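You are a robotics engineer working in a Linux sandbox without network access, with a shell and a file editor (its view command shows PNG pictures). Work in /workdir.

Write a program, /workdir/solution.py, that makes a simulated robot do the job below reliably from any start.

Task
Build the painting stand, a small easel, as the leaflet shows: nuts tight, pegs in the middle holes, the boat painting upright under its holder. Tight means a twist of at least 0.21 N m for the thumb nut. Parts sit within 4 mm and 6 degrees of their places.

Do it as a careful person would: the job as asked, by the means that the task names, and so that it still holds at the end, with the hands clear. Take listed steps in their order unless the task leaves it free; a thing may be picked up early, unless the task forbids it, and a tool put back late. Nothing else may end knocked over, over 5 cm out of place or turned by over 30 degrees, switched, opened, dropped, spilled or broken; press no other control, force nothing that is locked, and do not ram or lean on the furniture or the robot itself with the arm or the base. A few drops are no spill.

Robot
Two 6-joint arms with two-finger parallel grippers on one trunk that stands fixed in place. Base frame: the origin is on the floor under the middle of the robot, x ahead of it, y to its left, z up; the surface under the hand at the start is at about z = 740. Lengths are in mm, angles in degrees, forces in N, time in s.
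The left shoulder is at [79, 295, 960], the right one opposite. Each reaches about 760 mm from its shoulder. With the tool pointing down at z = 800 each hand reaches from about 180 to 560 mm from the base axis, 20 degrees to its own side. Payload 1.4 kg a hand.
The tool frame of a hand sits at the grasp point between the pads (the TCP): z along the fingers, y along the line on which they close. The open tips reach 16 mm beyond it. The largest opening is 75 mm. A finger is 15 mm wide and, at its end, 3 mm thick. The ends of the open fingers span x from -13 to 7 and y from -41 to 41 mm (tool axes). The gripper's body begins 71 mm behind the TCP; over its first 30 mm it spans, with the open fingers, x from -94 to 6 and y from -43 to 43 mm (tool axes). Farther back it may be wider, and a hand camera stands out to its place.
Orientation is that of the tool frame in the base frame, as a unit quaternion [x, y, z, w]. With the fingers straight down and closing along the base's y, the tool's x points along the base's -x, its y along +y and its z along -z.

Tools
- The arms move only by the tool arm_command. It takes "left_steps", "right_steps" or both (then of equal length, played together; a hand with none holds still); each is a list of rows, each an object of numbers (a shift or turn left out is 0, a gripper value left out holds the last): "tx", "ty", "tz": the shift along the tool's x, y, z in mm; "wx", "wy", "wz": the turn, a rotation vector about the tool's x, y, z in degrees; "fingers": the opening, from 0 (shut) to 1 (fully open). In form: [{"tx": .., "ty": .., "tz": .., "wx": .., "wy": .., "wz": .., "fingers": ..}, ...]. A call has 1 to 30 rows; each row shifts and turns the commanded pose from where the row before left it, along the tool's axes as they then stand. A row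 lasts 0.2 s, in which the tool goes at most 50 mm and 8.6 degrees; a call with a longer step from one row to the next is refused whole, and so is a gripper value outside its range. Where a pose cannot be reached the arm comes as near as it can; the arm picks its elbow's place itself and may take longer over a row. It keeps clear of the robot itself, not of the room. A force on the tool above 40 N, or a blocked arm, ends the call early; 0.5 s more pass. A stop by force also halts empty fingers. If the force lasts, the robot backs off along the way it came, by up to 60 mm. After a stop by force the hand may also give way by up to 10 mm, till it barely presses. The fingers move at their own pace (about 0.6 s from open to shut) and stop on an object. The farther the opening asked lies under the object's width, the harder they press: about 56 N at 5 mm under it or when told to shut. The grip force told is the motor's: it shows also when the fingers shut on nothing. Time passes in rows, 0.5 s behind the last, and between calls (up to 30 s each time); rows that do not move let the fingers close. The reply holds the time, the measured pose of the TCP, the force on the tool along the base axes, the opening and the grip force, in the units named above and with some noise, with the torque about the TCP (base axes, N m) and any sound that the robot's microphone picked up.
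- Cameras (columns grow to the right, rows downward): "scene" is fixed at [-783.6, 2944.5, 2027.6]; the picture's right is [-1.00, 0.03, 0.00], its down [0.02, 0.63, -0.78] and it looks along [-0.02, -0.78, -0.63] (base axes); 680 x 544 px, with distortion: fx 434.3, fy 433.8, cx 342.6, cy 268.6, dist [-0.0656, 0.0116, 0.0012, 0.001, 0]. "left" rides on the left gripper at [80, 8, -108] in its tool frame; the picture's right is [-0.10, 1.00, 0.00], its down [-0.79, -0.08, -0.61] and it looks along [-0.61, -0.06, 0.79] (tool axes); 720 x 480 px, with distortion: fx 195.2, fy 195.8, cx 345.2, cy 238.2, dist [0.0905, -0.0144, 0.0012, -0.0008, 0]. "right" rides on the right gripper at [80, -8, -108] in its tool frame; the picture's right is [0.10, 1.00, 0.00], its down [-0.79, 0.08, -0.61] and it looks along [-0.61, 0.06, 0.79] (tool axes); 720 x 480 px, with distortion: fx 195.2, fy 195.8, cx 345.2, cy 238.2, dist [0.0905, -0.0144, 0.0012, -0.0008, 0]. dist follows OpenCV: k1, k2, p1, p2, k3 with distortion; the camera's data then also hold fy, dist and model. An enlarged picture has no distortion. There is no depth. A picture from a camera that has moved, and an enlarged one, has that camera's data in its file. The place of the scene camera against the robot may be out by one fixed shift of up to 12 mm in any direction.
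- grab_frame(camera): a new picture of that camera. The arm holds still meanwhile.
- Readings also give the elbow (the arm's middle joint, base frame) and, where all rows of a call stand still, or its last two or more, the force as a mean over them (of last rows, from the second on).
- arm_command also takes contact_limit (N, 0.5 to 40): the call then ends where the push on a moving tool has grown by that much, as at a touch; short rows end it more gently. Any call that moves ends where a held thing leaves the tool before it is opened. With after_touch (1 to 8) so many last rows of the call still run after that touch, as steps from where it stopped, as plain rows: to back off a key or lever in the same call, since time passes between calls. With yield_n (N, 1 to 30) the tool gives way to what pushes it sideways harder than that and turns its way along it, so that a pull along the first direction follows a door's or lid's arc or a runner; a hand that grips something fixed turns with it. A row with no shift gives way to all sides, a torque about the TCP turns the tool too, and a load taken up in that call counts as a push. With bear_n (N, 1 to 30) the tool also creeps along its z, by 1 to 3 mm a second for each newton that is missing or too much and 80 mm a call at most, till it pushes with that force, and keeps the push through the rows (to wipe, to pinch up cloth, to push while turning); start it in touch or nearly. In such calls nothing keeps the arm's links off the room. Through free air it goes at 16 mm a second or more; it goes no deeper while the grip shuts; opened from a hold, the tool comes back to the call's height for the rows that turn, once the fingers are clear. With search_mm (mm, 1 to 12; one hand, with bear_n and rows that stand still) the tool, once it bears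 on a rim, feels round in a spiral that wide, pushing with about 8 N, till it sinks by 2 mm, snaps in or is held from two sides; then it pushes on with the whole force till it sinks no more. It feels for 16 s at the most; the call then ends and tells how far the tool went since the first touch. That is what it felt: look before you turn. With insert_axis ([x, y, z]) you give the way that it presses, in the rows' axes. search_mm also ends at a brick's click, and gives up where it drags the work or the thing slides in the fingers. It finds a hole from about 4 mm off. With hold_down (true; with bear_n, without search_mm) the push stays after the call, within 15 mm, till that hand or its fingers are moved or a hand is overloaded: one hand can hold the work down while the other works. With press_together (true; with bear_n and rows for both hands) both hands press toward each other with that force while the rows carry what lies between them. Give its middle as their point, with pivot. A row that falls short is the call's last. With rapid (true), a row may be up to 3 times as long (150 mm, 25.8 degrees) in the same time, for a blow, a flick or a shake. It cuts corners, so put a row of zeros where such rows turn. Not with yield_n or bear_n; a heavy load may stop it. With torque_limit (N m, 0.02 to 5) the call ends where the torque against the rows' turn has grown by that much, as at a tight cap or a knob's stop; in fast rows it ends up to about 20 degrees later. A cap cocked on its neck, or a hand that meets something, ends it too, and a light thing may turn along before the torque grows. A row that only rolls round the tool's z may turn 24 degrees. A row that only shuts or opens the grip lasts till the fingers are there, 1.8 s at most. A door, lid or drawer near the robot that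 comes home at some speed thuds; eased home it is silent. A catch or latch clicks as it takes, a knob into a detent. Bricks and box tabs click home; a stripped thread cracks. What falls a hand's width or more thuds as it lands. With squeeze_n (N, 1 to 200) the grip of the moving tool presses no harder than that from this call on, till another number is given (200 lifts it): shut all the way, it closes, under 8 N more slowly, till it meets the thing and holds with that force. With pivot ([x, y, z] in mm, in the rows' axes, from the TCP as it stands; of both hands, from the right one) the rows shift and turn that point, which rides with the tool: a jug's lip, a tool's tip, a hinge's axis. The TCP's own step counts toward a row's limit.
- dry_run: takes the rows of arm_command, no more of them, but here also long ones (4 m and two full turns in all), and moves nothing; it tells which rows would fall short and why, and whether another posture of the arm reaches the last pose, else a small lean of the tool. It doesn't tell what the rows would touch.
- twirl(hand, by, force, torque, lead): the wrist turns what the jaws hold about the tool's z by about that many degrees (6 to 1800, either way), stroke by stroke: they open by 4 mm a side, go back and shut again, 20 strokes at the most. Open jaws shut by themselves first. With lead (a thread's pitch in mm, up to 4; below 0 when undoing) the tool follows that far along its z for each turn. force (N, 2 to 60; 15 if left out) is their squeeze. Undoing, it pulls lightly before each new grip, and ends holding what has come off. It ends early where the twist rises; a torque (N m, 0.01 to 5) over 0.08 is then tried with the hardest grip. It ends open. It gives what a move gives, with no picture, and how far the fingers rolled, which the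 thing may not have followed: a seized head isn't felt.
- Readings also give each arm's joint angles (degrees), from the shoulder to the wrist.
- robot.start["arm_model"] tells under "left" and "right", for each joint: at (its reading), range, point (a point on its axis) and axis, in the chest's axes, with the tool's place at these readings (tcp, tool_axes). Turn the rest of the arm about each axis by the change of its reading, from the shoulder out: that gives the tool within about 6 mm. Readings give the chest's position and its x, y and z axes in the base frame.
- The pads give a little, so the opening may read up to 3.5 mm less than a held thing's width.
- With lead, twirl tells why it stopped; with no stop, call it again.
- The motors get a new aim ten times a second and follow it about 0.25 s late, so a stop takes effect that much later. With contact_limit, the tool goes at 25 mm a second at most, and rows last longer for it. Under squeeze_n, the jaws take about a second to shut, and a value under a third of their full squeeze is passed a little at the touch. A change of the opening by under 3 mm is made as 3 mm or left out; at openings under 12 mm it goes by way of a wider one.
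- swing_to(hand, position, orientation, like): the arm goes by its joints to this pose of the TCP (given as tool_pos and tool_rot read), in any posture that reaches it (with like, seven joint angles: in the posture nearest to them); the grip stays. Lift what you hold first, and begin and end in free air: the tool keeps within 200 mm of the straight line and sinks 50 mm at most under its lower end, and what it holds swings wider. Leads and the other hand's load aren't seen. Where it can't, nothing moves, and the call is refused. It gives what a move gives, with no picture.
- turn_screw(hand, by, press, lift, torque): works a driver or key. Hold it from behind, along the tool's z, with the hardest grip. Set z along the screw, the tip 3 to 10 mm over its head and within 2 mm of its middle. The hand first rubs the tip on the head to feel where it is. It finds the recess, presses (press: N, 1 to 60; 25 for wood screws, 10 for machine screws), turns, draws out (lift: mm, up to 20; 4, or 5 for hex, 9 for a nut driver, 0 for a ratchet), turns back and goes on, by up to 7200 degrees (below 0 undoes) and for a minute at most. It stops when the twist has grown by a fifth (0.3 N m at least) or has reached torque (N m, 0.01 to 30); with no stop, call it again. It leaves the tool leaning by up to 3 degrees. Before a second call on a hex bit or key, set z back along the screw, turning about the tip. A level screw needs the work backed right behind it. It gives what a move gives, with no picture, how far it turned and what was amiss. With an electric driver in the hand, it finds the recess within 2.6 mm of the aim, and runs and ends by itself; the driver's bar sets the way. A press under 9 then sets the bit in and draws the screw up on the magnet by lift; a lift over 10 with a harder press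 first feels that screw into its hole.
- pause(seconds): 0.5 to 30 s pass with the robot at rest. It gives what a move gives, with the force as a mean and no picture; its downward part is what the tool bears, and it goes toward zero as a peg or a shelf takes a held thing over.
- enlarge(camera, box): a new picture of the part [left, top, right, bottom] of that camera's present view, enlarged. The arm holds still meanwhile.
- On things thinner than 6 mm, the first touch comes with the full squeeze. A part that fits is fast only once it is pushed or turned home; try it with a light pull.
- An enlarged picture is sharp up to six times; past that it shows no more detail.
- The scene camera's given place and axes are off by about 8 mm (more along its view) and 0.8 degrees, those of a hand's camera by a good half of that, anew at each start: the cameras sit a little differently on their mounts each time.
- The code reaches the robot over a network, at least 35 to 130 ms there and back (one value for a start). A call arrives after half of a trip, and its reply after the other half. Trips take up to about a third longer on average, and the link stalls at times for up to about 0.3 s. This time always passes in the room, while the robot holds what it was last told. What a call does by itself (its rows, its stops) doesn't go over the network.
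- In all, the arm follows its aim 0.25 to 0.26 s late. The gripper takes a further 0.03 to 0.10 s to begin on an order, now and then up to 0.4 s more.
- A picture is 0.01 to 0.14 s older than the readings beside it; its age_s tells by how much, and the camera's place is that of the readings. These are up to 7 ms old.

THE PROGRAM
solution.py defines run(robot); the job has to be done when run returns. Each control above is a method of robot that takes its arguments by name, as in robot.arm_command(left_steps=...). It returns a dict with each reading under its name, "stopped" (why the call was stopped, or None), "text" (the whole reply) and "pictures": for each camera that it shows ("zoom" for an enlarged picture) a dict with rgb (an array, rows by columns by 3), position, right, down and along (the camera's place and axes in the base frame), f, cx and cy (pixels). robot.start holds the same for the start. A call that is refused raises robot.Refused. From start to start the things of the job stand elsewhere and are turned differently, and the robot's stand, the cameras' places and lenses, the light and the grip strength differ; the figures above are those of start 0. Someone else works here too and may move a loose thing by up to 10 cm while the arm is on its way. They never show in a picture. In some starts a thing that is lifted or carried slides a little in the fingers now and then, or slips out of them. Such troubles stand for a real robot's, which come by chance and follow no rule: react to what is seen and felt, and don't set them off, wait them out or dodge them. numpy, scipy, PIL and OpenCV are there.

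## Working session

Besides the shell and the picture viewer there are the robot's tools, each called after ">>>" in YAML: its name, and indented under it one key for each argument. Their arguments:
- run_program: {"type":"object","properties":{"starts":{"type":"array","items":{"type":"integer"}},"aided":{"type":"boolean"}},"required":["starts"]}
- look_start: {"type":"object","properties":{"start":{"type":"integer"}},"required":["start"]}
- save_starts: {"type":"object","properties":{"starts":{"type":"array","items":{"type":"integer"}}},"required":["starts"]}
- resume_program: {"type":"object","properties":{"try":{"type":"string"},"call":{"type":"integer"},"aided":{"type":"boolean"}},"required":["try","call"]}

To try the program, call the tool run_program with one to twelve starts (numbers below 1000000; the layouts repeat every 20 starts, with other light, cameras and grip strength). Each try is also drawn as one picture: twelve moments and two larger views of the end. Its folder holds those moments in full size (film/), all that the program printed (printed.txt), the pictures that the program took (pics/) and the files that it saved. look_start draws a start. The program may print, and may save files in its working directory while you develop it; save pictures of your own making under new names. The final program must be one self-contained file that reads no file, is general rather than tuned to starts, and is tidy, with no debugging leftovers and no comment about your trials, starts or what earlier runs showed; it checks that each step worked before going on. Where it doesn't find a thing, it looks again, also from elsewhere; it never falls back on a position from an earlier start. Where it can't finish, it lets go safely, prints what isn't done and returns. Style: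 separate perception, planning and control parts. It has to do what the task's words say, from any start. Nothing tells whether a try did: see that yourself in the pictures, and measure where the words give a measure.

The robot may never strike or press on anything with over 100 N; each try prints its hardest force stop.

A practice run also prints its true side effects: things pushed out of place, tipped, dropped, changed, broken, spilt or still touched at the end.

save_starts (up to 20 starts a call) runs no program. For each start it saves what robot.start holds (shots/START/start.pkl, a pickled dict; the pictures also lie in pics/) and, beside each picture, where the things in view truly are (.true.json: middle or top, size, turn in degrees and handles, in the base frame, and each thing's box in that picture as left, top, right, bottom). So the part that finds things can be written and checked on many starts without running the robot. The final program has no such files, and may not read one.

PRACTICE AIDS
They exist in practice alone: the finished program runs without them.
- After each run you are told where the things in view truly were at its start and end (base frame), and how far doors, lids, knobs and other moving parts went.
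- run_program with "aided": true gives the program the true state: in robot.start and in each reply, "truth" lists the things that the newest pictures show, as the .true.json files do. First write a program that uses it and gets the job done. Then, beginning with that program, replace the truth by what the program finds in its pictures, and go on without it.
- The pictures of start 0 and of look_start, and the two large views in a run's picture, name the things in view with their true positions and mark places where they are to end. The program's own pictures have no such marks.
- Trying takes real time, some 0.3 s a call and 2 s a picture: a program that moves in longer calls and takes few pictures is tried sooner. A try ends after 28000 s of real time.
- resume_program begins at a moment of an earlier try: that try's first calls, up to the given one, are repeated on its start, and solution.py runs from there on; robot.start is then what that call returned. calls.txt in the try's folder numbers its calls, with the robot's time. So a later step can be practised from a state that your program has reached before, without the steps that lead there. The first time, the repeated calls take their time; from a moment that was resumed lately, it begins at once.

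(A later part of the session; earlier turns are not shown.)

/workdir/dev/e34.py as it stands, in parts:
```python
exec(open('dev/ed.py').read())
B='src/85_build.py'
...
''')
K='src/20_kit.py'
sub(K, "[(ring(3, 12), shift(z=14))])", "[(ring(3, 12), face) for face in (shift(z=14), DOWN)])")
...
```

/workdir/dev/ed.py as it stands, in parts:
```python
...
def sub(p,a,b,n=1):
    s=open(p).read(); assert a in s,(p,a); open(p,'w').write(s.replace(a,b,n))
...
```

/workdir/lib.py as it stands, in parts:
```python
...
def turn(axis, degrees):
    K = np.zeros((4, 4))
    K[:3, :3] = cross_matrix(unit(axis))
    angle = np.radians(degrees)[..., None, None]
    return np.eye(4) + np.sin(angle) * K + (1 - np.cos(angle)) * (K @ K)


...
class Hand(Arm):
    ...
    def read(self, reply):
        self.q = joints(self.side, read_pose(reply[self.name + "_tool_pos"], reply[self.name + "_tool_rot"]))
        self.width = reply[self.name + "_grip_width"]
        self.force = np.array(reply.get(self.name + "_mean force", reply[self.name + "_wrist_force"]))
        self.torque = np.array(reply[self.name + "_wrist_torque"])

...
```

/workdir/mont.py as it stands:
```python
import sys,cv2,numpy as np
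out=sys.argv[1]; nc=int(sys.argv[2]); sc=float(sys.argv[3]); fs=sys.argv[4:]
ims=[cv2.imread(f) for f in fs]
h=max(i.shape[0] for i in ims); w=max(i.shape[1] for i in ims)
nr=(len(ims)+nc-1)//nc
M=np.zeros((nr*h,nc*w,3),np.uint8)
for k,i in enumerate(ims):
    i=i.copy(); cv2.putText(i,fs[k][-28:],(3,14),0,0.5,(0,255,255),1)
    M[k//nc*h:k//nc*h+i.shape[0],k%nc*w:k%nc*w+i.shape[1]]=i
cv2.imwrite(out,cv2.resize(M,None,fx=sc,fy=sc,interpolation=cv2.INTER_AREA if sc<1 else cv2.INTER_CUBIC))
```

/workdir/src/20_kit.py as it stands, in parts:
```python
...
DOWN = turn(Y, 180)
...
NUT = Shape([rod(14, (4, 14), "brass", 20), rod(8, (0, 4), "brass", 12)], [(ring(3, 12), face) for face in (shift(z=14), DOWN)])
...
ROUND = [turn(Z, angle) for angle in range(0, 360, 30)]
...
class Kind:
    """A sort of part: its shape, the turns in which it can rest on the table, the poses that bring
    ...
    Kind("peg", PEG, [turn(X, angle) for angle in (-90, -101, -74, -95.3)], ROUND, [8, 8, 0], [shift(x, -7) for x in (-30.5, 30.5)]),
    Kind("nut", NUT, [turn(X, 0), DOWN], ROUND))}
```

```bash
cd /workdir && cat src/80_skills.py
```

```text
# =============================================================================
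# Control: looking, taking and laying down
# =============================================================================

FINGER_BOX, WIDE_BOX = (200, 170, 490, 330), (130, 0, 570, 290)
SURVEY = [PARKED, ((420, 380, 1050), 0, 27), ((400, 130, 1050), -12, 25), ((290, 110, 1015), -22, 14), ((260, 170, 1000), -8, -2)]
PATCHES = [np.array((x, y)) for x in (270, 460, 640) for y in range(-480, 481, 240)]


class Worker:
    """Both hands, with what they know of the table."""

    def __init__(self, robot):
        self.robot = robot
        at_rest = robot.pause(seconds=1.0)
        self.hands = [Hand(robot, name, at_rest) for name in SIDE]
        self.hands[0].other, self.hands[1].other = self.hands[::-1]
        self.scene = Scene(self.hands)
        self.rng = np.random.default_rng(0)

    def space(self, hand):
        return Space(hand, self.scene.obstacles(but=(hand.load,)), load_points(hand))

    def go(self, hand, q, opening=None):
        """Bring a hand to a posture round all that is known; the other one makes way if it has to.
        The fingers open before they set out, unless they are hemmed in there."""
        if opening is not None and opening > hand.width + 3 and self.space(hand).room(hand.q, opening)[0] > MARGIN / 2:
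            hand.grip(opening)
        q, narrow = reachable(q), min(hand.width, WIDEST if opening is None else opening)
        if Space(hand, []).room(q, narrow)[0] < MARGIN and hand.other.load is None:
            self.park(hand.other)
        path = self.space(hand).path(hand.q, q, narrow, self.rng)
        if path is None:
            raise Trouble(f"the {hand.name} hand has no free way")
        if hand.travel(path, opening if opening == narrow else None):
            raise Trouble(f"the {hand.name} hand was stopped on its way")
        if opening is not None and opening > narrow:
            hand.grip(opening)

    def park(self, hand):
        q = stance(hand, *PARKED)
        if np.abs(q - hand.q).max() > 3:
            path = self.space(hand).path(hand.q, q, hand.width, self.rng)
            if path is None or hand.travel(path):
                raise Trouble(f"the {hand.name} hand cannot get clear")

    def survey(self):
        """Look the table over from well above it; find the kit and learn the arms' errors."""
        for hand in self.hands:
            self.scene.see_fingers(hand.picture(FINGER_BOX))
        for hand in sorted(self.hands, key=lambda hand: -abs(hand.tool()[1, 3])):
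            hand.travel([stance(hand, *PARKED)])
        shots = []
        for aside in ((0, 0, 0), (-30, 50, 0), (10, -50, 0)):
            for hand in self.hands:
                for position, yaw, pitch in SURVEY:
                    hand.travel([stance(hand, np.add(position, aside), yaw, pitch)])
                    shots.append(hand.picture(WIDE_BOX))
                hand.travel([stance(hand, *PARKED)])
            if self.scene.find_base(shots):
                return self.scene.find_rest(shots)
        raise Trouble("the base is not to be seen")

    def view(self, hand, points, **wishes):
        """Go where the hand's camera sees these points, and take a picture."""
        blinds = [*self.scene.bodies(), (TRUNK, hand.stand())] + [(shape, hand.other.tool()) for shape in gripper(round(hand.other.width))]
        space = self.space(hand)
        for q in space.viewpoints(points, blinds=blinds, **wishes)[:4]:
            path = space.path(hand.q, q, hand.width, self.rng)
            stopped = BARRED if path is None else hand.travel(path)
            if not stopped:
                return hand.picture_of(points, 35)
            if stopped != BARRED:
                raise Trouble(f"the {hand.name} hand met something on its way")
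        return None

    def search(self, thing):
        """Look for a lost thing from new viewpoints: where it was last, and then all over the table."""
        last, shots = thing.middle[:2], []
        for spot in [last, last, *sorted(PATCHES, key=lambda spot: np.linalg.norm(spot - last))]:
            hand, middle = self.hands[int(spot[1] < 0)], np.r_[spot, TABLE + 5]
            self.park(hand.other)
            shot = self.view(hand, middle + ring(70 + thing.shape.size.max() / 3, 8), distance=290 + 0.7 * thing.height,
                             unlike=[unit(shot.pose[:3, 3] - middle) for shot in shots[-1:]])
            if shot:
                shot.blinds = [(tall.shape, tall.pose) for tall in self.scene.things if tall.height]
                shots.append(shot)
                if len(shots) > 1 and self.scene.find_lost(thing, shots):
                    return
        thing.sought += 1
        raise Trouble(f"the {thing.kind.name} is not to be found")

    def inspect(self, thing):
        """Look at a tall thing from the front, and search for it if it does not show."""
        hand = self.hands[int(thing.middle[1] < 0)]
        self.park(hand.other)
        self.scene.loosen(thing, on_table(thing.pose, 4, 2))
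        shot = self.view(hand, thing.corners[::len(thing.corners) // 30 + 1], toward=thing.pose[:3, :3] @ (0, -0.7, 1),
                         distance=130 + thing.shape.size.max())
        if shot and not self.scene.sight(shot, thing):
            self.scene.lose(thing)
            self.search(thing)

    def confirm(self, hand, thing):
        """Make sure that a thing lies on the table where it is believed to, unless the robot itself
        hides it. One that has just been found unmoved may show but faintly, as in the hand's shadow."""
        shot, trusted, thing.unmoved = hand.picture_of(thing.corners), thing.unmoved, False
        if len(Outline(shot, thing.shape, thing.pose, shot.robot).pixels) < 50:
            return
        self.scene.loosen(thing, doubt((2.5, 2.5, 1), (0.3, 0.3, 2), inv(thing.pose) @ shift(*thing.middle)))
        shows = self.scene.sight(shot, thing, least=0.25 if trusted else 0.4)
        if not (trusted or shows and self.scene.lies_there(shot, thing)):
            self.scene.lose(thing)
            raise Trouble(f"the {thing.kind.name} is not where it was")

    def seize(self, move):
        """Go in from just before a thing, and shut the fingers on it."""
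        hand, thing = move.hand, move.thing
        tool = thing.pose @ move.pick
        hand.pinch(tool, 200)
        if not -5 < hand.width - move.width < 3:
            thing.missed.append((move.width, tool[:3, 2]))
            hand.grip(move.opening)
            hand.withdraw()
            raise Trouble(f"the grip on the {thing.kind.name} is amiss")
        slid = (inv(tool) @ hand.tool())[:3, 3] * (1, 0, 1)
        hold = inv(move.tool @ shift(*slid))
        self.scene.put(thing, hold, doubt((1.2, 0.4, 1.2), (1, 2, 1), inv(hold) @ shift(*PAD)), hand)
        hand.load, hand.span, hand.slipped = thing, hand.width, False

    def come_up(self, move):
        """Bring the open fingers before a thing, and see that it is there."""
        self.park(move.hand.other)
        self.go(move.hand, move.hand.solve(backed(move.thing.pose @ move.pick, 45)), move.opening)
        self.confirm(move.hand, move.thing)

    def take(self, move):
        hand = move.hand
        self.come_up(move)
        self.seize(move)
        hand.line(raised(hand.tool(), 45), roughly=True)
        self.check_hold(hand)

    def check_hold(self, hand):
        """Make sure that the load is still held, and see how it sits in the fingers."""
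        thing = hand.load
        if not hand.holds:
            raise Slipped(f"the {thing.kind.name} has slipped out of the fingers")
        self.scene.loosen(thing, in_fingers(thing, 2.5, 3))
        shot = hand.picture_of(thing.corners)
        if not self.scene.sight(shot, thing) and self.scene.slid_far(shot, thing):
            raise Trouble(f"the {thing.kind.name} has slid far in the fingers")
        if thing.shape is NUT and self.scene.upside_down(shot, thing):
            raise Trouble("the nut is held the other way up")

    def release(self, hand, wider=11):
        """Open the fingers; the load stays where it is believed to be."""
        thing = hand.load
        self.scene.put(thing, thing.pose, doubt(2.5, 2.5, shift(*thing.shape.middle)))
        hand.load = None
        hand.grip(min(hand.span + wider, WIDEST))

    def lay_down(self, hand, pose, above=0):
        """Set the load down at a pose on the table, or let it go so far above that."""
        thing = hand.load
        self.go(hand, hand.solve(raised(pose, 40) @ inv(thing.place.pose)))
        self.check_hold(hand)
        tool = raised(pose, above) @ inv(thing.place.pose)
        hand.glide(tool, [PAD], Z, (15, 6), tries=0)
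        hand.line(raised(tool, -2), 4)
        hand.relax()
        self.release(hand, 16 + thing.berth)
        hand.withdraw()
        self.scene.put(thing, pose, on_table(pose, 3, 3))
        self.confirm(hand, thing)

    def pass_on(self, move):
        """Hold the load out, and let the other hand take it over. Returns that hand's move."""
        giver, taker, thing = move.hand, move.hand.other, move.thing
        self.go(giver, giver.solve(move.pose @ inv(thing.place.pose)))
        self.check_hold(giver)
        self.go(taker, taker.solve(backed(thing.pose @ move.then.pick, 45)), move.then.opening)
        for mm in (45, 25):
            taker.line(backed(thing.pose @ move.then.pick, mm))
            self.scene.sight(taker.picture_of(thing.corners), thing)
        self.seize(move.then)
        giver.load = None
        giver.grip(move.opening)
        giver.withdraw()
        self.park(giver)
        self.check_hold(taker)
        return move.then

    def put_away(self, hand):
        """Lay the load down on any free spot, whichever way up the grasp allows, as low as the fingers can go."""
        thing = hand.load
        space = Space(hand, self.scene.bodies(but=(thing,)), later=True)
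        for above, rest in itertools.product((0, 5, 10, 18), thing.kind.rests[thing.kind.raised:]):
            poses = [pose @ same for pose, _ in stops_for(self.scene, thing, rest) for same in thing.kind.alike]
            (merit,), (best,) = Goal(shift(z=above) @ np.reshape(poses, (-1, 4, 4))).merit(space, inv(thing.place.pose)[None], [hand.span])
            if np.isfinite(merit):
                return self.lay_down(hand, poses[best], above)
        raise Trouble(f"there is no spot for the {thing.kind.name}")

    def clear_away(self, thing, site):
        """Lay a thing down on a handy spot off the building site. Returns whether there is a grasp for that."""
        move = move_aside(self.scene, self.hands, thing, site)
        if np.isfinite(move.merit):
            self.take(move)
            self.lay_down(move.hand, move.pose)
        return np.isfinite(move.merit)

    def drag(self, thing):
        """Draw a thing along the table to where it is easier to take, and find it again."""
        plan = drags(self.scene, self.hands, thing)
        if plan is None:
            raise Trouble(f"no grasp brings the {thing.kind.name} to its place")
        move, way = plan
        hand = move.hand
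        self.come_up(move)
        hand.pinch(thing.pose @ move.pick, 12)
        hand.glide(shift(*way) @ thing.pose @ move.pick, [PAD], -unit(way), (45, 30, 15, 0), tries=0)
        hand.grip(move.opening)
        hand.withdraw()
        self.scene.put(thing, shift(*way) @ thing.pose, doubt(0, 0))
        self.scene.lose(thing)
        self.search(thing)

    def fetch(self, things, goal):
        """Take one of these things so that it can be brought to the goal. If need be,
        it is first drawn nearer or laid down once more. Returns the move that is under way."""
        for _ in range(6):
            if things[0].kind.name == "painting":
                self.inspect(things[0])
            move = next_move(self.scene, self.hands, things, goal, self.rng)
            if np.isfinite(move.merit):
                self.take(move)
                if move.last:
                    return move
                if move.then:
                    move = self.pass_on(move)
                self.lay_down(move.hand, move.pose)
                things = [move.thing]
            else:
                self.drag(min(things, key=lambda thing: thing.middle[0]))
        raise Trouble(f"no grasp brings the {things[0].kind.name} to its place")

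    def stand_back(self):
        """Empty the hands and bring them clear."""
        for hand in self.hands:
            hand.relax()
            hand.bound = ()
            if hand.holds:
                self.put_away(hand)
            elif hand.load:
                self.scene.lose(hand.load)
                hand.load = None
            self.park(hand)
```

```bash
cd /workdir && cat src/85_build.py
```

```text
# =============================================================================
# Control: fitting the parts to the easel
# =============================================================================

SEATED = 2.5                                      # mm that a part may seem to be out and still be home
SNUG, TIGHT = 0.17, 0.29                          # N m beyond the twist of a free nut


class Builder(Worker):
    def __init__(self, robot):
        super().__init__(robot)
        self.site = None                          # where the base has been set up
        self.move = None                          # the one that last brought a part to the easel
        self.threaded = False                     # whether that is a nut that has caught its thread
        self.shots = []                           # the views from which a part was last watched
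        self.failures = []                        # (seat, hand) for each part that would not go in

    @property
    def easel(self):
        return self.scene.named("base")[0]

    def way(self, seat):
        return self.easel.pose[:3, :3] @ seat.way

    def tool_at(self, hand, pose):
        """The tool's pose that has the load at this pose on the easel."""
        return self.easel.pose @ pose @ inv(hand.load.place.pose)

    def offsets(self, thing, seat, home):
        """Where each of a part's tips is from home, in the easel's axes."""
        return apply(inv(self.easel.pose) @ thing.pose @ inv(home), seat.tips) - seat.tips

    def offset(self, thing, seat, home):
        return self.offsets(thing, seat, home).mean(0)

    def level(self, thing, seat, home):
        """Whether all tips of a part are down alike."""
        return np.ptp(self.offsets(thing, seat, home) @ seat.way) < 4.5

    def out(self, thing, seat, home):
        """How far a part is still out of its seat."""
        return self.offset(thing, seat, home) @ seat.way

    def joint(self, thing, seat, out):
        """Points of a part and of the easel near where they meet when it is this far out.
        Both may have given way there since they were last seen."""
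        spots = apply(self.easel.pose @ seat.out(out), seat.tips)
        near = []
        for body, mm, degrees in ((self.easel, 1.8, 0.4), (thing, 0.7, 0.2)):
            self.scene.loosen(body, doubt(mm, degrees, inv(body.pose) @ shift(*spots.mean(0))))
            points = apply(body.pose, body.shape.skin)
            points = points[apart(points, 0, spots, 0) < 70]
            near.append(points[::len(points) // 25 + 1])
        return np.vstack(near)

    def glance(self, hand, thing, seat, out):
        """See a part and the easel from where the hand is. Returns whether both showed."""
        return self.scene.sight(hand.picture_of(self.joint(thing, seat, out)), self.easel, thing)

    def watch(self, hand, thing, seat, out, views):
        """See a part and the easel from several sides. Returns how many of the views showed both."""
        points, self.shots, seen = self.joint(thing, seat, out), [], 0
        toward = self.easel.pose[:3, :3] @ (self.rng.normal(0, 0.15), -1, 0.9)
        while seen < views and len(self.shots) < views + 2:
            ways = [self.way(seat), *(unit(shot.pose[:3, 3] - points.mean(0)) for shot in self.shots)]
            shot = self.view(hand, points, toward=toward, distance=max(200.0, np.ptp(seat.tips[:, 0])), unlike=ways)
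            if shot is None:
                break
            self.shots.append(shot)
            seen += self.scene.sight(shot, self.easel, thing)
        return seen

    def look_at(self, hand, thing, seat, out):
        """Find a part on the easel that the hand has let go; a loose one is best seen from the front."""
        sightings, views = self.easel.sightings, 1 + seat.loose
        seen = (not seat.loose and self.glance(hand, thing, seat, out)) or self.watch(hand.other, thing, seat, out, views)
        if seen < views and len(self.shots) > 1:
            seen += self.scene.hunt(thing, self.shots, self.rng)
        if not (seen or self.glance(hand, thing, seat, out)):
            if self.easel.sightings == sightings:
                raise Trouble("the easel is not where it was")
            self.scene.lose(thing)
            raise Trouble(f"the {thing.kind.name} does not show on the easel")

    def set_up(self):
        """Stand the base where both hands can build on it, moving parts aside that are in the way."""
        for _ in range(6):
            (site, *_), (merit, *_) = building_sites(self.scene, self.hands)
            if site_merit(self.scene, self.hands, self.easel.pose[None])[0] > merit - 3:
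                return
            blocking = [thing for thing in self.scene.things if thing is not self.easel and in_the_way(self.scene, self.hands, thing, site)]
            if not blocking:
                move = self.fetch([self.easel], Goal(site))
                return self.lay_down(move.hand, move.pose)
            if not self.clear_away(blocking[0], site):
                self.drag(blocking[0])
        raise Trouble("there is no room to build")

    def gather(self):
        """Bring nearer the small parts that the growing easel would put out of easy reach;
        the painting has to make way if it stands too close to one."""
        site, painting = self.easel.pose, self.scene.named("painting")[0]
        self.site, easel = site, [(seat.kind.shape, site @ seat.pose) for seat in SEATS.values()]
        for thing in self.scene.named("nut") + self.scene.named("holder"):
            if Router(self.scene, self.hands, thing, easel).ease() < 0.5 and not self.clear_away(thing, site):
                if np.linalg.norm((painting.middle - thing.middle)[:2]) < 160:
                    self.inspect(painting)
                    self.clear_away(painting, site)
                    self.clear_away(thing, site)

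    def line_up(self, hand, seat, home, stages):
        tool = self.tool_at(hand, home)
        hand.glide(tool, apply(inv(tool) @ self.easel.pose, seat.tips), self.way(seat), stages)

    def draw_back(self, hand, seat, home, out):
        """Pull the held part straight back till it is at least this far out."""
        mm = out - self.out(hand.load, seat, home)
        if mm > 4:
            hand.glide(hand.tool(), [PAD], self.way(seat), np.linspace(0, mm, int(mm / 15) + 5)[1:], tries=0)

    def take_aim(self, hand, seat, home, out):
        """Learn how the held part stands to the easel while it is about this far out."""
        seen = 0
        if seat.twist:
            self.park(hand.other)
            for angle in (-seat.twist, 0):
                self.line_up(hand, seat, home @ turn(Z, angle), (out + 4,))
                seen += self.glance(hand, hand.load, seat, out)
        else:
            self.glance(hand, hand.load, seat, out)
        if not (seen or self.watch(hand.other, hand.load, seat, out, 2)):
            raise Trouble(f"the {seat.kind.name} and its place cannot be seen together")

    def loosens(self, hand, seat, home):
        """Wiggle a part that is stuck; wider and wider if it is well inside. Returns whether it went on."""
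        out = self.out(hand.load, seat, home)
        radii = (3, 5, 7) if out < seat.depths[0] - 6 else (2.5,)
        for radius in () if seat.loose or seat.twist or out < SEATED else radii:
            hand.wiggle(self.way(seat), radius)
            print('    wiggle',radius,self.offset(hand.load,seat,home)@BEAM[:3,:3],round(hand.force@self.way(seat),1)) if VERB[0] else 0  #D
            if self.out(hand.load, seat, home) < out - 2.5:
                return True
        return False

    def slide_in(self, hand, seat, home, until):
        """Push the part in by short steps, setting it straight anew at each one, till it is only
        this far out or goes no farther under the seat's force."""
        step, force, lag = 3.5, 0, hand.lag
        for _ in range(70):
            out = self.out(hand.load, seat, home)
            if out < until + 0.7:
                break
            ahead = [out - depth for depth in (*seat.depths, 0) if depth < out + 5]
            step = min(step, max(min(ahead, default=0) - 2, 3), max(out - until, 2))
            tip = apply(self.easel.pose @ seat.out(out), seat.tips.mean(0))
            hand.press(self.tool_at(hand, seat.out(out - step) @ home), lag + hand.lean(-force * self.way(seat), tip))
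            print('   ',self.offset(hand.load,seat,home)@BEAM[:3,:3],force,hand.force@self.easel.pose[:3,:3]@BEAM[:3,:3]) if VERB[0]>1 else 0  #D
            if out - self.out(hand.load, seat, home) > 0.4 * step + 0.3:
                step, force, lag = min(1.6 * step, 14), max(force - 1, 0), lag if force else hand.lag
            elif force < seat.force:
                step, force = 2, min(force + 2, seat.force)
            elif not self.loosens(hand, seat, home):
                break

    def push(self, hand, seat, home, until):
        """Slide the part in, and look how far it truly is still out."""
        thing = hand.load
        self.slide_in(hand, seat, home, until)
        hand.relax()
        self.check_hold(hand)
        out = max(self.out(thing, seat, home), seat.depths[-1] / 3)
        self.scene.loosen(self.easel, on_table(self.easel.pose, 2, 1))
        if not self.glance(hand, thing, seat, out):
            self.watch(hand.other, thing, seat, out, 1)
        return self.out(thing, seat, home)

    def astray(self, thing, seat, home):
        """Whether a part has gone beside its seat, or past it."""
        offset = self.offset(thing, seat, home)
        return np.linalg.norm(offset - max(offset @ seat.way, -2) * seat.way) > seat.slack

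    def insert(self, hand, seat, home):
        """Bring the held part home, by way of each place where it meets the easel. It is drawn back and aimed
        anew only as long as it has not gone in there; in doubt of that, the other hand has a look too."""
        thing, astray = hand.load, False
        out = self.out(thing, seat, home)
        for depth, until in zip(seat.depths, [depth + 10 for depth in seat.depths[1:]] + [seat.thread - 5]):
            enough = max(until, seat.thread) + SEATED + 4 * (until > 10) + 2 * seat.loose
            for attempt in range(6):
                aim = home
                if out > depth - 5 or astray or seat.loose or seat.twist:
                    self.draw_back(hand, seat, home, depth + 10)
                    self.take_aim(hand, seat, home, depth + 5)
                    aside = self.rng.normal(0, 0.3 * attempt, 3)
                    aim = shift(*aside - seat.way * (aside @ seat.way)) @ home
                    self.line_up(hand, seat, aim, (depth + 9, depth + 6, depth + 3))
                out = self.push(hand, seat, aim, until)
                print('  pushed',round(out,1),'astray'*int(until < 10 and self.astray(thing, seat, home)))  #D
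                amiss = out > enough or (until < 10 and self.astray(thing, seat, home))
                if amiss and out < max(depth - 5, enough + 5) and not seat.twist:
                    self.watch(hand.other, thing, seat, np.clip(out, 0, depth), 2)
                    out = self.out(thing, seat, home)
                    print('  watched',round(out,1),'astray'*int(until < 10 and self.astray(thing, seat, home)))  #D
                astray = until < 10 and self.astray(thing, seat, home)
                if out > depth + 8:               # it touched sooner than it could have, so it has slid in the fingers
                    self.scene.put(thing, inv(hand.tool()) @ shift(*(depth - out) * self.way(seat)) @ thing.pose, doubt(0, 0), hand)
                    self.scene.loosen(thing, in_fingers(thing, 5, 3))
                if not astray and out < enough:
                    break
            else:
                raise Trouble(f"the {seat.kind.name} will not go in")

    def settle(self, hand, seat, home):
        """Lift a loose part and set it down again till it is seen to lie level; the painting,
        which nothing guides sideways, also till it is in the middle."""
        for _ in range(3):
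            self.watch(hand.other, hand.load, seat, 0, 2)
            print('  centre',(self.offsets(hand.load, seat, home)@BEAM[:3,:3]).ravel())  #D
            if not self.level(hand.load, seat, home):
                self.insert(hand, seat, home)
            elif seat.kind.name == "painting" and abs(self.offset(hand.load, seat, home)[0]) > 1:
                self.line_up(hand, seat, home, (6, 4, 2))
                self.push(hand, seat, home, -5)
            else:
                break

    def nudge(self, hand, seat, pose, mm):
        """Aim the held part this much farther out, and read the push on it at rest."""
        hand.line(self.tool_at(hand, seat.out(self.out(hand.load, seat, pose) + mm) @ pose), rest=2, roughly=True)
        return hand.force @ self.way(seat)

    def gap_under(self, hand, seat):
        """How far the held nut is above the rail as one picture shows it, if that end of the rail may have been lifted."""
        nut, rail = hand.load, SEATS["rail"].pose
        shot, stud = hand.picture_of(self.joint(nut, seat, seat.thread)), inv(rail) @ frame(X, seat.way, seat.tips[0])
        fit = fit_part(shot, RAIL, self.easel.pose @ rail, doubt((1.5, 1.5, 4), 1.5, stud), [*shot.robot, (nut.shape, nut.pose)])
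        print('   gap',round(fit.found,2),(inv(fit.pose @ stud) @ nut.pose)[:3, 3],round(self.out(nut,seat,seat.pose),1),round(hand.force@self.way(seat)))  #D
        return (inv(fit.pose @ stud) @ nut.pose)[2, 3] if fit.found > 0.2 else np.nan

    def holds_on(self, hand, seat, pose):
        """Lift the held nut a little. Returns whether its stud came along."""
        self.glance(hand, hand.load, seat, seat.thread)
        gap_before, pressed = self.gap_under(hand, seat), self.out(hand.load, seat, pose)
        for _ in range(7):
            if self.nudge(hand, seat, pose, 2.5) < -18 or self.out(hand.load, seat, pose) > pressed + 4.5:
                break
        return self.gap_under(hand, seat) < gap_before + 2.3

    def catch_thread(self, hand, seat, home):
        """Turn the held nut while pressing it on its stud. Returns whether it then withstands a light pull."""
        self.park(hand.other)
        for angle in range(0, seat.twist + 1, 15):
            pose = home @ turn(Z, -angle)
            push = self.nudge(hand, seat, pose, -0.3)
            for _ in range(3 if angle < seat.twist else 0):
                if push < seat.force:
                    push = self.nudge(hand, seat, pose, -1.8)
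        hand.relax()
        if not self.holds_on(hand, seat, pose):
            self.line_up(hand, seat, pose, (seat.depths[0] + 6,))
            return False
        self.threaded = True
        hand.relax()
        self.slide_in(hand, seat, pose, seat.thread - 5)
        hand.relax()
        return True

    def start_nut(self, hand, seat, home):
        """Set the held nut on its stud, again and again till it has caught the thread."""
        for _ in range(5):
            if np.linalg.norm(self.offset(hand.load, seat, home) - seat.thread * seat.way) > 4:
                self.insert(hand, seat, home)
            if self.catch_thread(hand, seat, home):
                return
        self.line_up(hand, seat, home, (seat.depths[0] + 6,))     # turned back, it is sure to be free
        raise Trouble("the nut does not catch its thread")

    def stroke(self, hand, seat):
        """The tool poses by which a hand can turn the nut at a seat."""
        space = Space(hand, self.scene.bodies(but=self.scene.named("nut")), later=True)
        return strokes(space, self.easel.pose @ seat.pose @ shift(z=1))

    def hand_over(self, move, seat):
        """Let the other hand take the place of one that can hardly turn a started nut."""
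        tools = self.stroke(move.hand.other, seat)
        if len(self.stroke(move.hand, seat)) < min(len(tools) - 3, 14):
            move.hand.withdraw()
            move.hand.bound = ()
            self.park(move.hand)
            move.hand, move.pick = move.hand.other, inv(self.easel.pose @ move.pose) @ tools[0]
            self.go(move.hand, move.hand.solve(backed(tools[0], 45)), spread(move.width))

    def screw_down(self, hand, seat, nut, home):
        """Run a started nut down stroke by stroke, and tighten it."""
        self.look_at(hand, nut, seat, seat.thread)
        if np.linalg.norm(self.offset(nut, seat, home) - seat.thread / 2 * seat.way) > 8:
            self.threaded = False
            raise Trouble("the nut has not stayed on its stud")
        self.park(hand.other)
        tools = self.stroke(hand, seat)
        if len(tools) < 6:
            raise Trouble("the nut is out of reach")
        free, open_width = [], hand.opening
        for _ in range(int(500 / len(tools))):
            self.regrip(hand, tools, 0, open_width, 25)
            if not hand.play(hand.solve(tools[1:]), torque_limit=SNUG):
                free.append(self.twist(hand, seat))
            elif self.gets_tight(hand, seat, tools, open_width, np.median(free or [0.12])):
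                print('   strokes', len(free), _, len(tools), hand.name)  #D
                return
        raise Trouble("the nut does not get tight")

    def twist(self, hand, seat):
        """The torque in N m against a clockwise turn about a seat's axis."""
        lever = hand.tool()[:3, 3] - apply(self.easel.pose, seat.tips[0])
        return (hand.torque + np.cross(lever / 1000, hand.force)) @ self.way(seat)

    def regrip(self, hand, tools, first, open_width, squeeze):
        """Open, go to this place of a stroke, and take hold of the nut again."""
        hand.grip(open_width)
        here = int(np.argmin([gap(hand.tool(), tool)[1] for tool in tools]))
        if max(gap(hand.tool(), tools[here])) > 8:
            hand.line(tools[here])
        hand.play(hand.solve(tools[np.linspace(here, first, abs(here - first) + 1).round().astype(int)]))
        hand.glide(tools[first], [PAD], Z, (0,), within=1.5, tries=1)
        hand.grip(0, squeeze_n=squeeze)
        if abs(hand.width - NUT.size[0]) > 4:
            raise Trouble("the nut is not between the fingers")

    def tighten(self, hand, seat, tools, free):
        """Turn the held nut by small steps through these poses till the twist is well over what is asked,
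        bearing down so that the easel does not turn along. Returns the twist that it got to."""
        lead, twists = hand.aim - hand.q + hand.lean(-7 * self.way(seat), apply(hand.tool(), PAD)), [0.0, 0.0]
        for tool in (blend(a, b, share / 3) for a, b in zip(tools, tools[1:]) for share in (1, 2, 3)):
            hand.play([hand.solve(tool) + lead] * 3)
            twists.append(self.twist(hand, seat) - free)
            if np.mean(twists[-3:]) > TIGHT:
                break
        print('   twists',round(free,2),(100*np.array(twists[2:])).round().astype(int).tolist())  #D
        hand.relax()
        return np.mean(twists[-3:])

    def gets_tight(self, hand, seat, tools, open_width, free):
        """Tighten a nut that resists. The arm's own friction can feign a twist at one place of
        a stroke, so it has to show at both ends, one after the other. Returns whether it did."""
        last = 0.0
        for first in (0, len(tools) - 5) * 3:
            self.regrip(hand, tools, first, open_width, 200)
            twist = self.tighten(hand, seat, tools[first:first + 5], free)
            if twist < 0.1 or min(twist, last) > TIGHT - 0.03:
                return twist > 0.1
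            last = twist
        return False

    def sits(self, hand, seat, thing, home):
        """Look at a part that was let go. Returns whether it sits in its place."""
        self.scene.put(thing, self.easel.pose @ home, doubt(2.5, 2, shift(*thing.shape.middle)))
        self.look_at(hand, thing, seat, seat.depths[-1] / 2)
        print('result', thing.kind.name, self.offset(thing,seat,home)@BEAM[:3,:3], to_step(inv(self.easel.pose @ home) @ thing.pose)[3:])  #D
        offset, out = self.offset(thing, seat, home), self.out(thing, seat, home)
        if seat.loose:
            centred = abs(offset[0]) < 3 and abs(offset[1]) < 5 and self.level(thing, seat, home)
        else:
            centred = np.linalg.norm(offset - out * seat.way) < seat.slack
        return centred and -6 < out < 3 and gap(self.easel.pose @ home, thing.pose)[1] < 7

    def bring_home(self, move, seat):
        """Put the held part in and let it go. One that will not go in is drawn out again."""
        hand, home = move.hand, move.pose
        tools = [self.tool_at(hand, seat.out(out) @ home) for out in (*np.arange(0, seat.depths[0], 60), seat.depths[0] + 12)]
        hand.bound = hand.solve(np.array([*tools, backed(tools[0], 45)]))
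        try:
            self.check_hold(hand)
            (self.start_nut if seat.twist else self.insert)(hand, seat, home)
            if seat.loose:
                self.settle(hand, seat, home)
            move.pick = move.tool = inv(move.thing.place.pose)
        except Slipped as slip:
            print("Trouble:", slip)
        except Trouble:
            if not self.threaded:
                self.failures.append((seat, hand))
                self.draw_back(hand, seat, home, seat.depths[0] + 12)
                raise
        self.release(hand)
        if not self.threaded:
            hand.withdraw()

    def come_with_part(self, seat):
        """Come up to a seat with its part. One that was left on the easel is taken
        up again where it is, unless it needs no more pushing in."""
        move = self.move
        if move and move.thing in self.scene.things and move.thing.aloft:
            self.park(move.hand.other)
            self.scene.put(move.thing, self.easel.pose @ move.pose, doubt(0, 0))
            self.go(move.hand, move.hand.solve(backed(move.thing.pose @ move.pick, 45)), spread(move.width))
            if self.sits(move.hand, seat, move.thing, move.pose):
                self.threaded = bool(seat.twist)
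            elif not self.threaded:
                self.seize(move)
        else:
            handicaps = {hand: 5 * self.failures.count((seat, hand)) + (seat.twist and 3 * max(16 - len(self.stroke(hand, seat)), 0))
                         for hand in self.hands}
            move = self.fetch(self.scene.named(seat.kind.name), seat.goal(self.easel.pose, handicaps))
            move.pose = inv(self.easel.pose) @ move.pose @ turn(Z, seat.twist)
            self.move, self.threaded = move, False
            self.go(move.hand, move.hand.solve(self.tool_at(move.hand, shift(*seat.entry) @ move.pose)))
        return move

    def fit(self, seat):
        """Bring a part to its seat and see that it sits there; from then on it is one with the easel."""
        move = self.come_with_part(seat)
        thing, home = move.thing, seat.sag @ (seat.pose if seat.loose else move.pose)
        if move.hand.load:
            self.bring_home(move, seat)
        if self.threaded:
            self.hand_over(move, seat)
        hand = move.hand
        if self.threaded:
            try:
                self.screw_down(hand, seat, thing, home)
            finally:
                hand.grip(spread(move.width))
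                hand.withdraw()
        hand.bound = ()
        if not self.sits(hand, seat, thing, home) or (seat.twist and not self.threaded):
            raise Trouble(f"the {seat.kind.name} does not sit in its place")
        self.scene.remove(thing)
        self.easel.shape = self.easel.shape.joined(thing.shape, home)

    def press_home(self, seat):
        """Push a peg fully in again with the shut fingertips; laying the ledge on may have drawn it out."""
        plan = poke(self.scene, self.hands, self.easel.pose @ seat.sag @ seat.pose)
        if plan is None:
            return print("A peg is out of the fingertips' reach.")
        hand, tool = plan[0], inv(self.easel.pose) @ plan[1]
        self.park(hand.other)
        self.go(hand, hand.solve(self.easel.pose @ seat.out(40) @ tool), 0)
        self.scene.loosen(self.easel, on_table(self.easel.pose, 3, 1.5))
        if not self.scene.sight(hand.picture_of(apply(self.easel.pose, seat.tips), 70), self.easel):
            self.inspect(self.easel)
            self.park(hand.other)
            self.go(hand, hand.solve(self.easel.pose @ seat.out(40) @ tool))
        hand.glide(self.easel.pose @ tool, FINGER_ENDS, self.way(seat), (25, 18, 12), within=1.0, tries=3)
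        hand.shove(self.easel.pose @ tool, self.way(seat), seat.force)
        print('  shoved', hand.name, ((hand.tool()[:3,3]-(self.easel.pose @ tool)[:3,3])@(self.easel.pose@BEAM)[:3,:3]), hand.tool()[:3,2])  #D
        hand.line(self.easel.pose @ seat.out(40) @ tool)
        self.scene.loosen(self.easel, on_table(self.easel.pose, 3, 1.5))
        self.scene.sight(hand.picture_of(apply(self.easel.pose, seat.tips), 70), self.easel)

    def recover(self):
        """Empty the hands, make sure of where the easel stands, and find what is lost.
        A base that has been moved while still bare is set up anew."""
        self.stand_back()
        for easel in self.scene.named("base"):
            self.inspect(easel)
        while self.scene.lost:
            thing = self.scene.lost[0]
            try:
                self.search(thing)
            except Trouble:
                if not (self.move and thing is self.move.thing):
                    raise
                self.scene.lost.remove(thing)     # not on the table, so it is looked for on the easel once more
                self.scene.add(thing)
        if self.site is not None and self.easel.shape is BASE and np.dot(gap(self.site, self.easel.pose), (1, 3)) > 30:
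            self.set_up()
            self.gather()
```

```bash
cd /workdir && python3 - <<'E'
exec(open('dev/ed.py').read())
sub('src/20_kit.py','Kind("nut", NUT, [turn(X, 0), DOWN], ROUND)','Kind("nut", NUT, [turn(X, 0), DOWN, turn(X, 90)], ROUND)')
E
cat dev/t16.py; cat dev/t12.py; cat dev/harness.py 2>/dev/null | head -150; cat build.sh
```

```text
def run(robot):
    import contextlib
    with open('log.txt', 'w') as buf, contextlib.redirect_stdout(buf): job(robot, until='right nut')
    print(''.join(l[:150].rstrip()+'\n' for l in open('log.txt') if l.startswith(('Trouble', 'NOT', '  REFUSED', '  BARRED', '  boss', '   twists', '   strokes', 'result nut', '[')) ))
def run(robot):
    import sys, contextlib
    buf = open('log.txt', 'w')
    try:
        with contextlib.redirect_stdout(buf): job(robot, loud=list(SEATS))
    finally:
        buf.close()
        print(''.join(l[:150].rstrip()+'\n' for l in open('log.txt') if l.startswith(('Trouble', 'NOT', 'BUILT', 'TRUE ledge', 'TRUE right press', 'TRUE holder', 'A peg', '  REFUSED', '  BARRED'))))


# ---------------------------------------------------------------- dev harness
import pickle, glob, time, os, io
np.set_printoptions(precision=1, suppress=True, linewidth=170)
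_G = globals()
class Proxy:
    def __init__(s, robot):
        s._r, s.n, s.start, s.Refused, s.t, s.truth, s.last = robot, 0, robot.start, robot.Refused, robot.start.get('time_s'), None, None
    def __getattr__(s, name):
        def call(**k):
            s.n += 1
            r = getattr(s._r, name)(**k); s.last = r
            s.t = r.get('time_s', s.t)
            if r.get('truth'): s.truth = r['truth']
            if r.get('stopped'): print(f'  [{s.n}] stopped:', str(r['stopped'])[:160])
            return r
        return call
def _ids():
    d = {id(v): ('g', k) for k, v in _G.items() if (isinstance(v, type) and v.__module__ == Proxy.__module__) or isinstance(v, Shape)}
    d.update({id(v): ('k', k) for k, v in KINDS.items()}); d.update({id(v): ('s', k) for k, v in SEATS.items()})
    return d
def dump(obj, f):
    ids = _ids()
    class P(pickle.Pickler):
        def persistent_id(s, o): return ('r', 0) if type(o) is Proxy else ids.get(id(o))
    with open(f, 'wb') as h: P(h).dump(obj)
def undump(f, robot=None):
    class U(pickle.Unpickler):
        def persistent_load(s, p): return robot if p[0] == 'r' else {'g': _G, 'k': KINDS, 's': SEATS}[p[0]][p[1]]
    with open(f, 'rb') as h: return U(h).load()
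def cp(w, name):
    r = w.robot.pause(seconds=0.5)
    dump((w, w.robot.n, name), f"cp_{r['time_s']:.1f}_{r['left_tool_pos'][0]:.1f}.pkl"); print(f'CP {name} call={w.robot.n} t={r["time_s"]:.0f}')
def resume(robot):
    R = Proxy(robot)
    if not R.start.get('time_s'): return R, None, None
    def key(f):
        t, x = map(float, os.path.basename(f)[3:-4].split('_'))
        return (round(abs(t - R.start['time_s']) / 1.5) + round(abs(x - R.start['left_tool_pos'][0]) / 3), -os.path.getmtime(f))
    f = min(glob.glob("/workdir/runs/*/cp_*.pkl"), key=key); print('resume', f[14:], key(f)[0])
    w, R.n, name = undump(f, R)
    for h in w.hands: h.read(R.start); h.slipped = False; h.bound = ()
    for t in w.scene.things + w.scene.lost: t.__dict__.setdefault('sought', 0)
    return R, w, name
def overlay(shot, items, f):
    im = np.ascontiguousarray(shot.rgb[..., ::-1]).copy()
    for (shape, pose, others), c in zip(items, ((0, 255, 0), (255, 0, 255), (255, 255, 0))):
        o = Outline(shot, shape, pose, others)
        for p, t in zip(o.pixels, o.along):
            cv2.line(im, tuple(((p - t * 1.2) * 16).astype(int)), tuple(((p + t * 1.2) * 16).astype(int)), c, 1, cv2.LINE_AA, 4)
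    cv2.imwrite(f, im)
VERB = [1]; _k = [0]
_fit = Scene.fit; _sight = Scene.sight; _upd = Estimator.update; LOG = []
def _f(s, shot, thing, *a):
    f = _fit(s, shot, thing, *a); _fs.append((thing, thing.place.pose_in(shot), f)); return f
_fs = []; _sur = [0]
def _u(e, shot, fits):
    _sur[0] = _upd(e, shot, fits); return _sur[0]
def _s(s, shot, *things, **k):
    _fs.clear(); _sur[0] = -1; shot.refresh(); cam = shot.pose; ok = _sight(s, shot, *things, **k)
    if VERB[0]:
        _k[0] += 1; o = f"  s{_k[0]} {shot.arm.name[0]}"; items = []
        for thing, before, f in _fs:
            d = to_step(inv(before @ shift(*thing.shape.middle)) @ f.pose @ shift(*thing.shape.middle))
            o += f" {thing.kind.name}{'*' if thing.place.carrier else ''} {f.found:.2f}/{f.count} {d}"
            items.append((thing.shape, shot.pose @ inv(cam) @ f.pose, shot.robot + [(o.shape, o.place.pose_in(shot)) for o in s.things if o is not thing]))
        print(o, f'x{_sur[0]:.0f}', '' if ok else 'NO'); overlay(shot, items, f's{_k[0]}.jpg')
    return ok
Scene.fit, Scene.sight, Estimator.update = _f, _s, _u
_agree = Chart.score
def _sc(s, *a):
    v = _agree(s, *a)
    if VERB[0] and v < 0.75: print(f'  colours {v:.2f}')
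    return v
Chart.score = _sc
def quiet(fn):
    def f(*a, **k):
        v = VERB[0]; VERB[0] = 0
        try: return fn(*a, **k)
        finally: VERB[0] = v
    return f
Worker.survey = quiet(Worker.survey)
_take = Worker.take
def _t(w, move):
    thing = move.thing; T = thing.pose @ move.pick
    print(f'[{w.robot.n}] take {thing.kind.name} {move.hand.name} m={move.merit:.1f} last={move.last} at {T[:3,3].round()} z={(T[:3,2]*10).round()} w={move.width} skew={gap(move.pick,move.tool)[1]:.0f}')
    _take(w, move)
    if VERB[0]: print('  width', move.hand.width)
Worker.take = _t
def _tell(cls, name):
    fn = getattr(cls, name)
    def f(w, *a, **k):
        print(f'[{w.robot.n}] {name}', *[x.kind.name + str(x.middle.round()) for x in a if isinstance(x, Thing)]); return fn(w, *a, **k)
    setattr(cls, name, f)
for _n in ('search', 'drag', 'put_away', 'pass_on'): _tell(Worker, _n)
_tell(Scene, "hunt") if 0 else 0
_hunt = Scene.hunt
def _h(s, t, *a):
    r = _hunt(s, t, *a); print("hunt", t.kind.name, r); return r
Scene.hunt = _h
_play = Hand.play
def _p(h, *a, **k):
    r = _play(h, *a, **k)
    with open('lead.txt', 'a') as f: print(h.side, *h.q.round(2), *(h.aim - h.q).round(2), *h.force, *h.torque, int('left_mean force' in h.robot.last), file=f)
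    return r
Hand.play = _p
import traceback
def tell(R, w, n):
    T = R.grab_frame(camera='scene').get('truth') or []
    ups = sorted([np.array(t['centre'], float) for t in T if t['name'].endswith('upright')], key=lambda c: -c[1])
    if len(ups) < 2: return print('TRUE', n, '?')
    x = unit((ups[1] - ups[0]) * (1, 1, 0)); F = frame(x, Z, (ups[0] + ups[1]) / 2) @ turn(X, -8) @ shift(0, 0.5, -(105.5 - 40))
    print('TRUE', n, *[f"{t['name'].split()[-1][:3]} {apply(inv(F), np.array(t['centre'], float)).round().astype(int)} {t['tilt']}" for t in sorted(T, key=lambda t: t['name'])
                       if t['centre'][2] > 800 and t['name'].split()[-1] in ('peg', 'ledge', 'painting', 'holder') and (n == 'holder' or t['centre'][2] < 900)])
def job(robot, skip=(), loud=(), until=None, verb=1):
    R, w, name = resume(robot)
    w = w or Builder(R)
    steps = [("survey", w.survey), ("base", w.set_up), ("gather", w.gather), *((n, functools.partial(w.fit, s)) for n, s in SEATS.items())]
    steps[-2:-2] = [(f"{side} press", functools.partial(w.press_home, SEATS[f"{side} peg"])) for side in SIDES]
    if name: steps = steps[[n for n, _ in steps].index(name) + 1:]
    for n, step in steps:
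        if n in skip: continue
        VERB[0] = 2 if n in loud else verb
        if not persist(w, step, w.recover, 10): print('NOT DONE', n); break
        if n == 'survey': print([(t.kind.name, *t.middle[:2].round().astype(int).tolist()) for t in w.scene.things], 'lost', [t.kind.name for t in w.scene.lost]) if verb else 0
        cp(w, n)
        if R.start.get('truth') and n.split()[-1] in ('peg', 'ledge', 'press', 'painting', 'holder'): tell(R, w, n)
        if n == until: return
    else: print('BUILT')
    persist(w, w.stand_back, lambda: None, 3)
#!/bin/bash
cd /workdir
cat src/*.py > lib.py
if [ -n "$1" ]; then cat lib.py dev/harness.py $1 > solution.py; else grep -v '#D$' lib.py > solution.py; fi
python3 -c "import ast;ast.parse(open('solution.py').read())"
```

```bash
cd /workdir && ./build.sh dev/t16.py
```

```text
(no output)
```

>>> resume_program:
  try: "066_start144"
  call: 438

```text
start 144: the program ran to its end; ended at 837 s after 91 calls; force stops 0; side effects: none; picture: runs/067_start144/film.png
truly, at the start (base frame, mm): easel base middle [406.0, 44.0, 775.0], turned 99.0 degrees; easel upright middle [278.0, 350.0, 749.0], turned 1.0 degrees; ledge peg middle [298.0, -162.0, 758.0], turned -87.0 degrees; easel upright middle [323.0, 343.0, 749.0], turned 2.0 degrees; ledge peg middle [301.0, -222.0, 758.0], turned -87.0 degrees; easel mast middle [203.0, 387.0, 746.0], turned 3.0 degrees; cross rail middle [375.0, 340.0, 747.0], turned -92.0 degrees; canvas ledge middle [460.0, 343.0, 755.0], turned -93.0 degrees; canvas holder middle [256.0, -371.0, 751.0], turned 89.0 degrees; boat painting middle [498.0, -240.0, 836.0], turned -101.0 degrees; thumb nut middle [218.0, 152.0, 747.0], turned -11.0 degrees; thumb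 nut middle [401.0, -287.0, 747.0], turned -65.0 degrees; peg rest middle [295.0, -192.0, 749.0], turned -87.0 degrees; slotted rest middle [498.0, -240.0, 755.0], turned -101.0 degrees; leaflet middle [690.0, 332.0, 873.0], turned -81.0 degrees
truly, at the end (base frame, mm): easel base middle [343.0, 49.0, 775.0], turned -104.0 degrees; easel upright middle [319.0, -48.0, 871.0], turned 76.0 degrees; ledge peg middle [297.0, -161.0, 758.0], turned -86.0 degrees; easel upright middle [366.0, 146.0, 871.0], turned 75.0 degrees; ledge peg middle [278.0, -223.0, 758.0], turned -110.0 degrees; easel mast middle [203.0, 387.0, 746.0], turned 3.0 degrees; cross rail middle [355.0, 46.0, 962.0], turned -104.0 degrees; canvas ledge middle [460.0, 343.0, 755.0], turned -93.0 degrees; canvas holder middle [256.0, -371.0, 751.0], turned 89.0 degrees; boat painting middle [498.0, -240.0, 836.0], turned -101.0 degrees; thumb nut middle [381.0, 143.0, 976.0], turned 54.0 degrees; thumb nut middle [320.0, -199.0, 753.0], turned -27.0 degrees; peg rest middle [294.0, -192.0, 749.0], turned -86.0 degrees; slotted rest middle [498.0, -240.0, 755.0], turned -101.0 degrees
[438] take nut right m=5.8 last=True at [ 395. -287.  762.] z=[ 4. -1. -9.] w=28.0 skew=0
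  boss 51 29
Trouble: the nut has slipped out of the fingers
[461] search nut[ 356. -240.  841.]
[469] drag nut[ 320. -199.  748.]
Trouble: no grasp brings the nut to its place
[476] drag nut[ 320. -199.  748.]
Trouble: no grasp brings the nut to its place
[483] drag nut[ 320. -199.  748.]
Trouble: no grasp brings the nut to its place
[490] drag nut[ 320. -199.  748.]
Trouble: no grasp brings the nut to its place
[497] drag nut[ 320. -199.  748.]
Trouble: no grasp brings the nut to its place
[504] drag nut[ 320. -199.  748.]
Trouble: no grasp brings the nut to its place
[511] drag nut[ 320. -199.  748.]
Trouble: no grasp brings the nut to its place
[518] drag nut[ 320. -199.  748.]
Trouble: no grasp brings the nut to its place
[525] drag nut[ 320. -199.  748.]
Trouble: no grasp brings the nut to its place
NOT DONE right nut
```

```bash
cd /workdir && ls runs/067_start144/pics | head -20; sed -n 1,30p runs/067_start144/log.txt | cut -c1-200; python3 - <<'E'
import glob
print(sorted(glob.glob('/workdir/runs/067_start144/pics/*.png'))[:10])
E
```

```text
488_zoom.json
488_zoom.png
498_zoom.json
498_zoom.png
507_zoom.json
507_zoom.png
512_zoom.json
512_zoom.png
515_zoom.json
515_zoom.png
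523_zoom.json
523_zoom.png
530_zoom.json
530_zoom.png
537_zoom.json
537_zoom.png
545_zoom.json
545_zoom.png
552_zoom.json
552_zoom.png
resume 066_start144/cp_687.4_376.6.pkl 0
[438] take nut right m=5.8 last=True at [ 395. -287.  762.] z=[ 4. -1. -9.] w=28.0 skew=0
  s1 r nut 0.79/106 [-1.2  1.  -0.2 -0.3 -1.   0. ] x3 
  s2 r nut* 0.91/92 [ 1.2  0.2 -0.9 -0.1 -1.   0.2] x1 
  boss 51 29
  width 26.9
  [454] stopped: stopped in row 6 (right hand): the held thing left the tool; the commanded pose is now the measured one
Trouble: the nut has slipped out of the fingers
  s3 l base 0.60/884 [-0.9 -0.8  0.8 -0.   0.1  0.2] x1 
[461] search nut[ 356. -240.  841.]
  s4 r nut 0.44/39 [ -0.5 -10.3  -5.4  28.1  -3.1  25. ] x-1 NO
  s5 r nut 0.64/65 [ -3.  -16.1  -2.9  25.    3.5  -8.4] x9 
[469] drag nut[ 320. -199.  748.]
Trouble: no grasp brings the nut to its place
  s6 l base 0.60/876 [0.1 0.  0.2 0.  0.1 0. ] x0 
[476] drag nut[ 320. -199.  748.]
Trouble: no grasp brings the nut to its place
  s7 l base 0.60/880 [-0.4  0.2  0.1 -0.   0.   0.1] x0 
[483] drag nut[ 320. -199.  748.]
Trouble: no grasp brings the nut to its place
  s8 l base 0.61/876 [-0.8  0.5  0.   0.1  0.1  0. ] x0 
[490] drag nut[ 320. -199.  748.]
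Trouble: no grasp brings the nut to its place
  s9 l base 0.60/880 [ 0.4 -0.3  0.1  0.  -0.  -0. ] x0 
[497] drag nut[ 320. -199.  748.]
Trouble: no grasp brings the nut to its place
  s10 l base 0.61/880 [ 0.1  0.1  0.  -0.  -0.1  0. ] x0 
[504] drag nut[ 320. -199.  748.]
Trouble: no grasp brings the nut to its place
  s11 l base 0.60/882 [ 0.1 -0.1 -0.1 -0.   0.  -0.1] x0 
['/workdir/runs/067_start144/pics/488_zoom.png', '/workdir/runs/067_start144/pics/498_zoom.png', '/workdir/runs/067_start144/pics/507_zoom.png', '/workdir/runs/067_start144/pics/512_zoom.png', '/workdir/runs/067_start144/pics/515_zoom.png', '/workdir/runs/067_start144/pics/523_zoom.png', '/workdir/runs/067_start144/pics/530_zoom.png', '/workdir/runs/067_start144/pics/537_zoom.png', '/workdir/runs/067_start144/pics/545_zoom.png', '/workdir/runs/067_start144/pics/552_zoom.png']
```

```bash
cd /workdir && python3 mont.py v/a.png 2 0.8 runs/067_start144/s4.jpg runs/067_start144/s5.jpg
```

```text
(no output)
```

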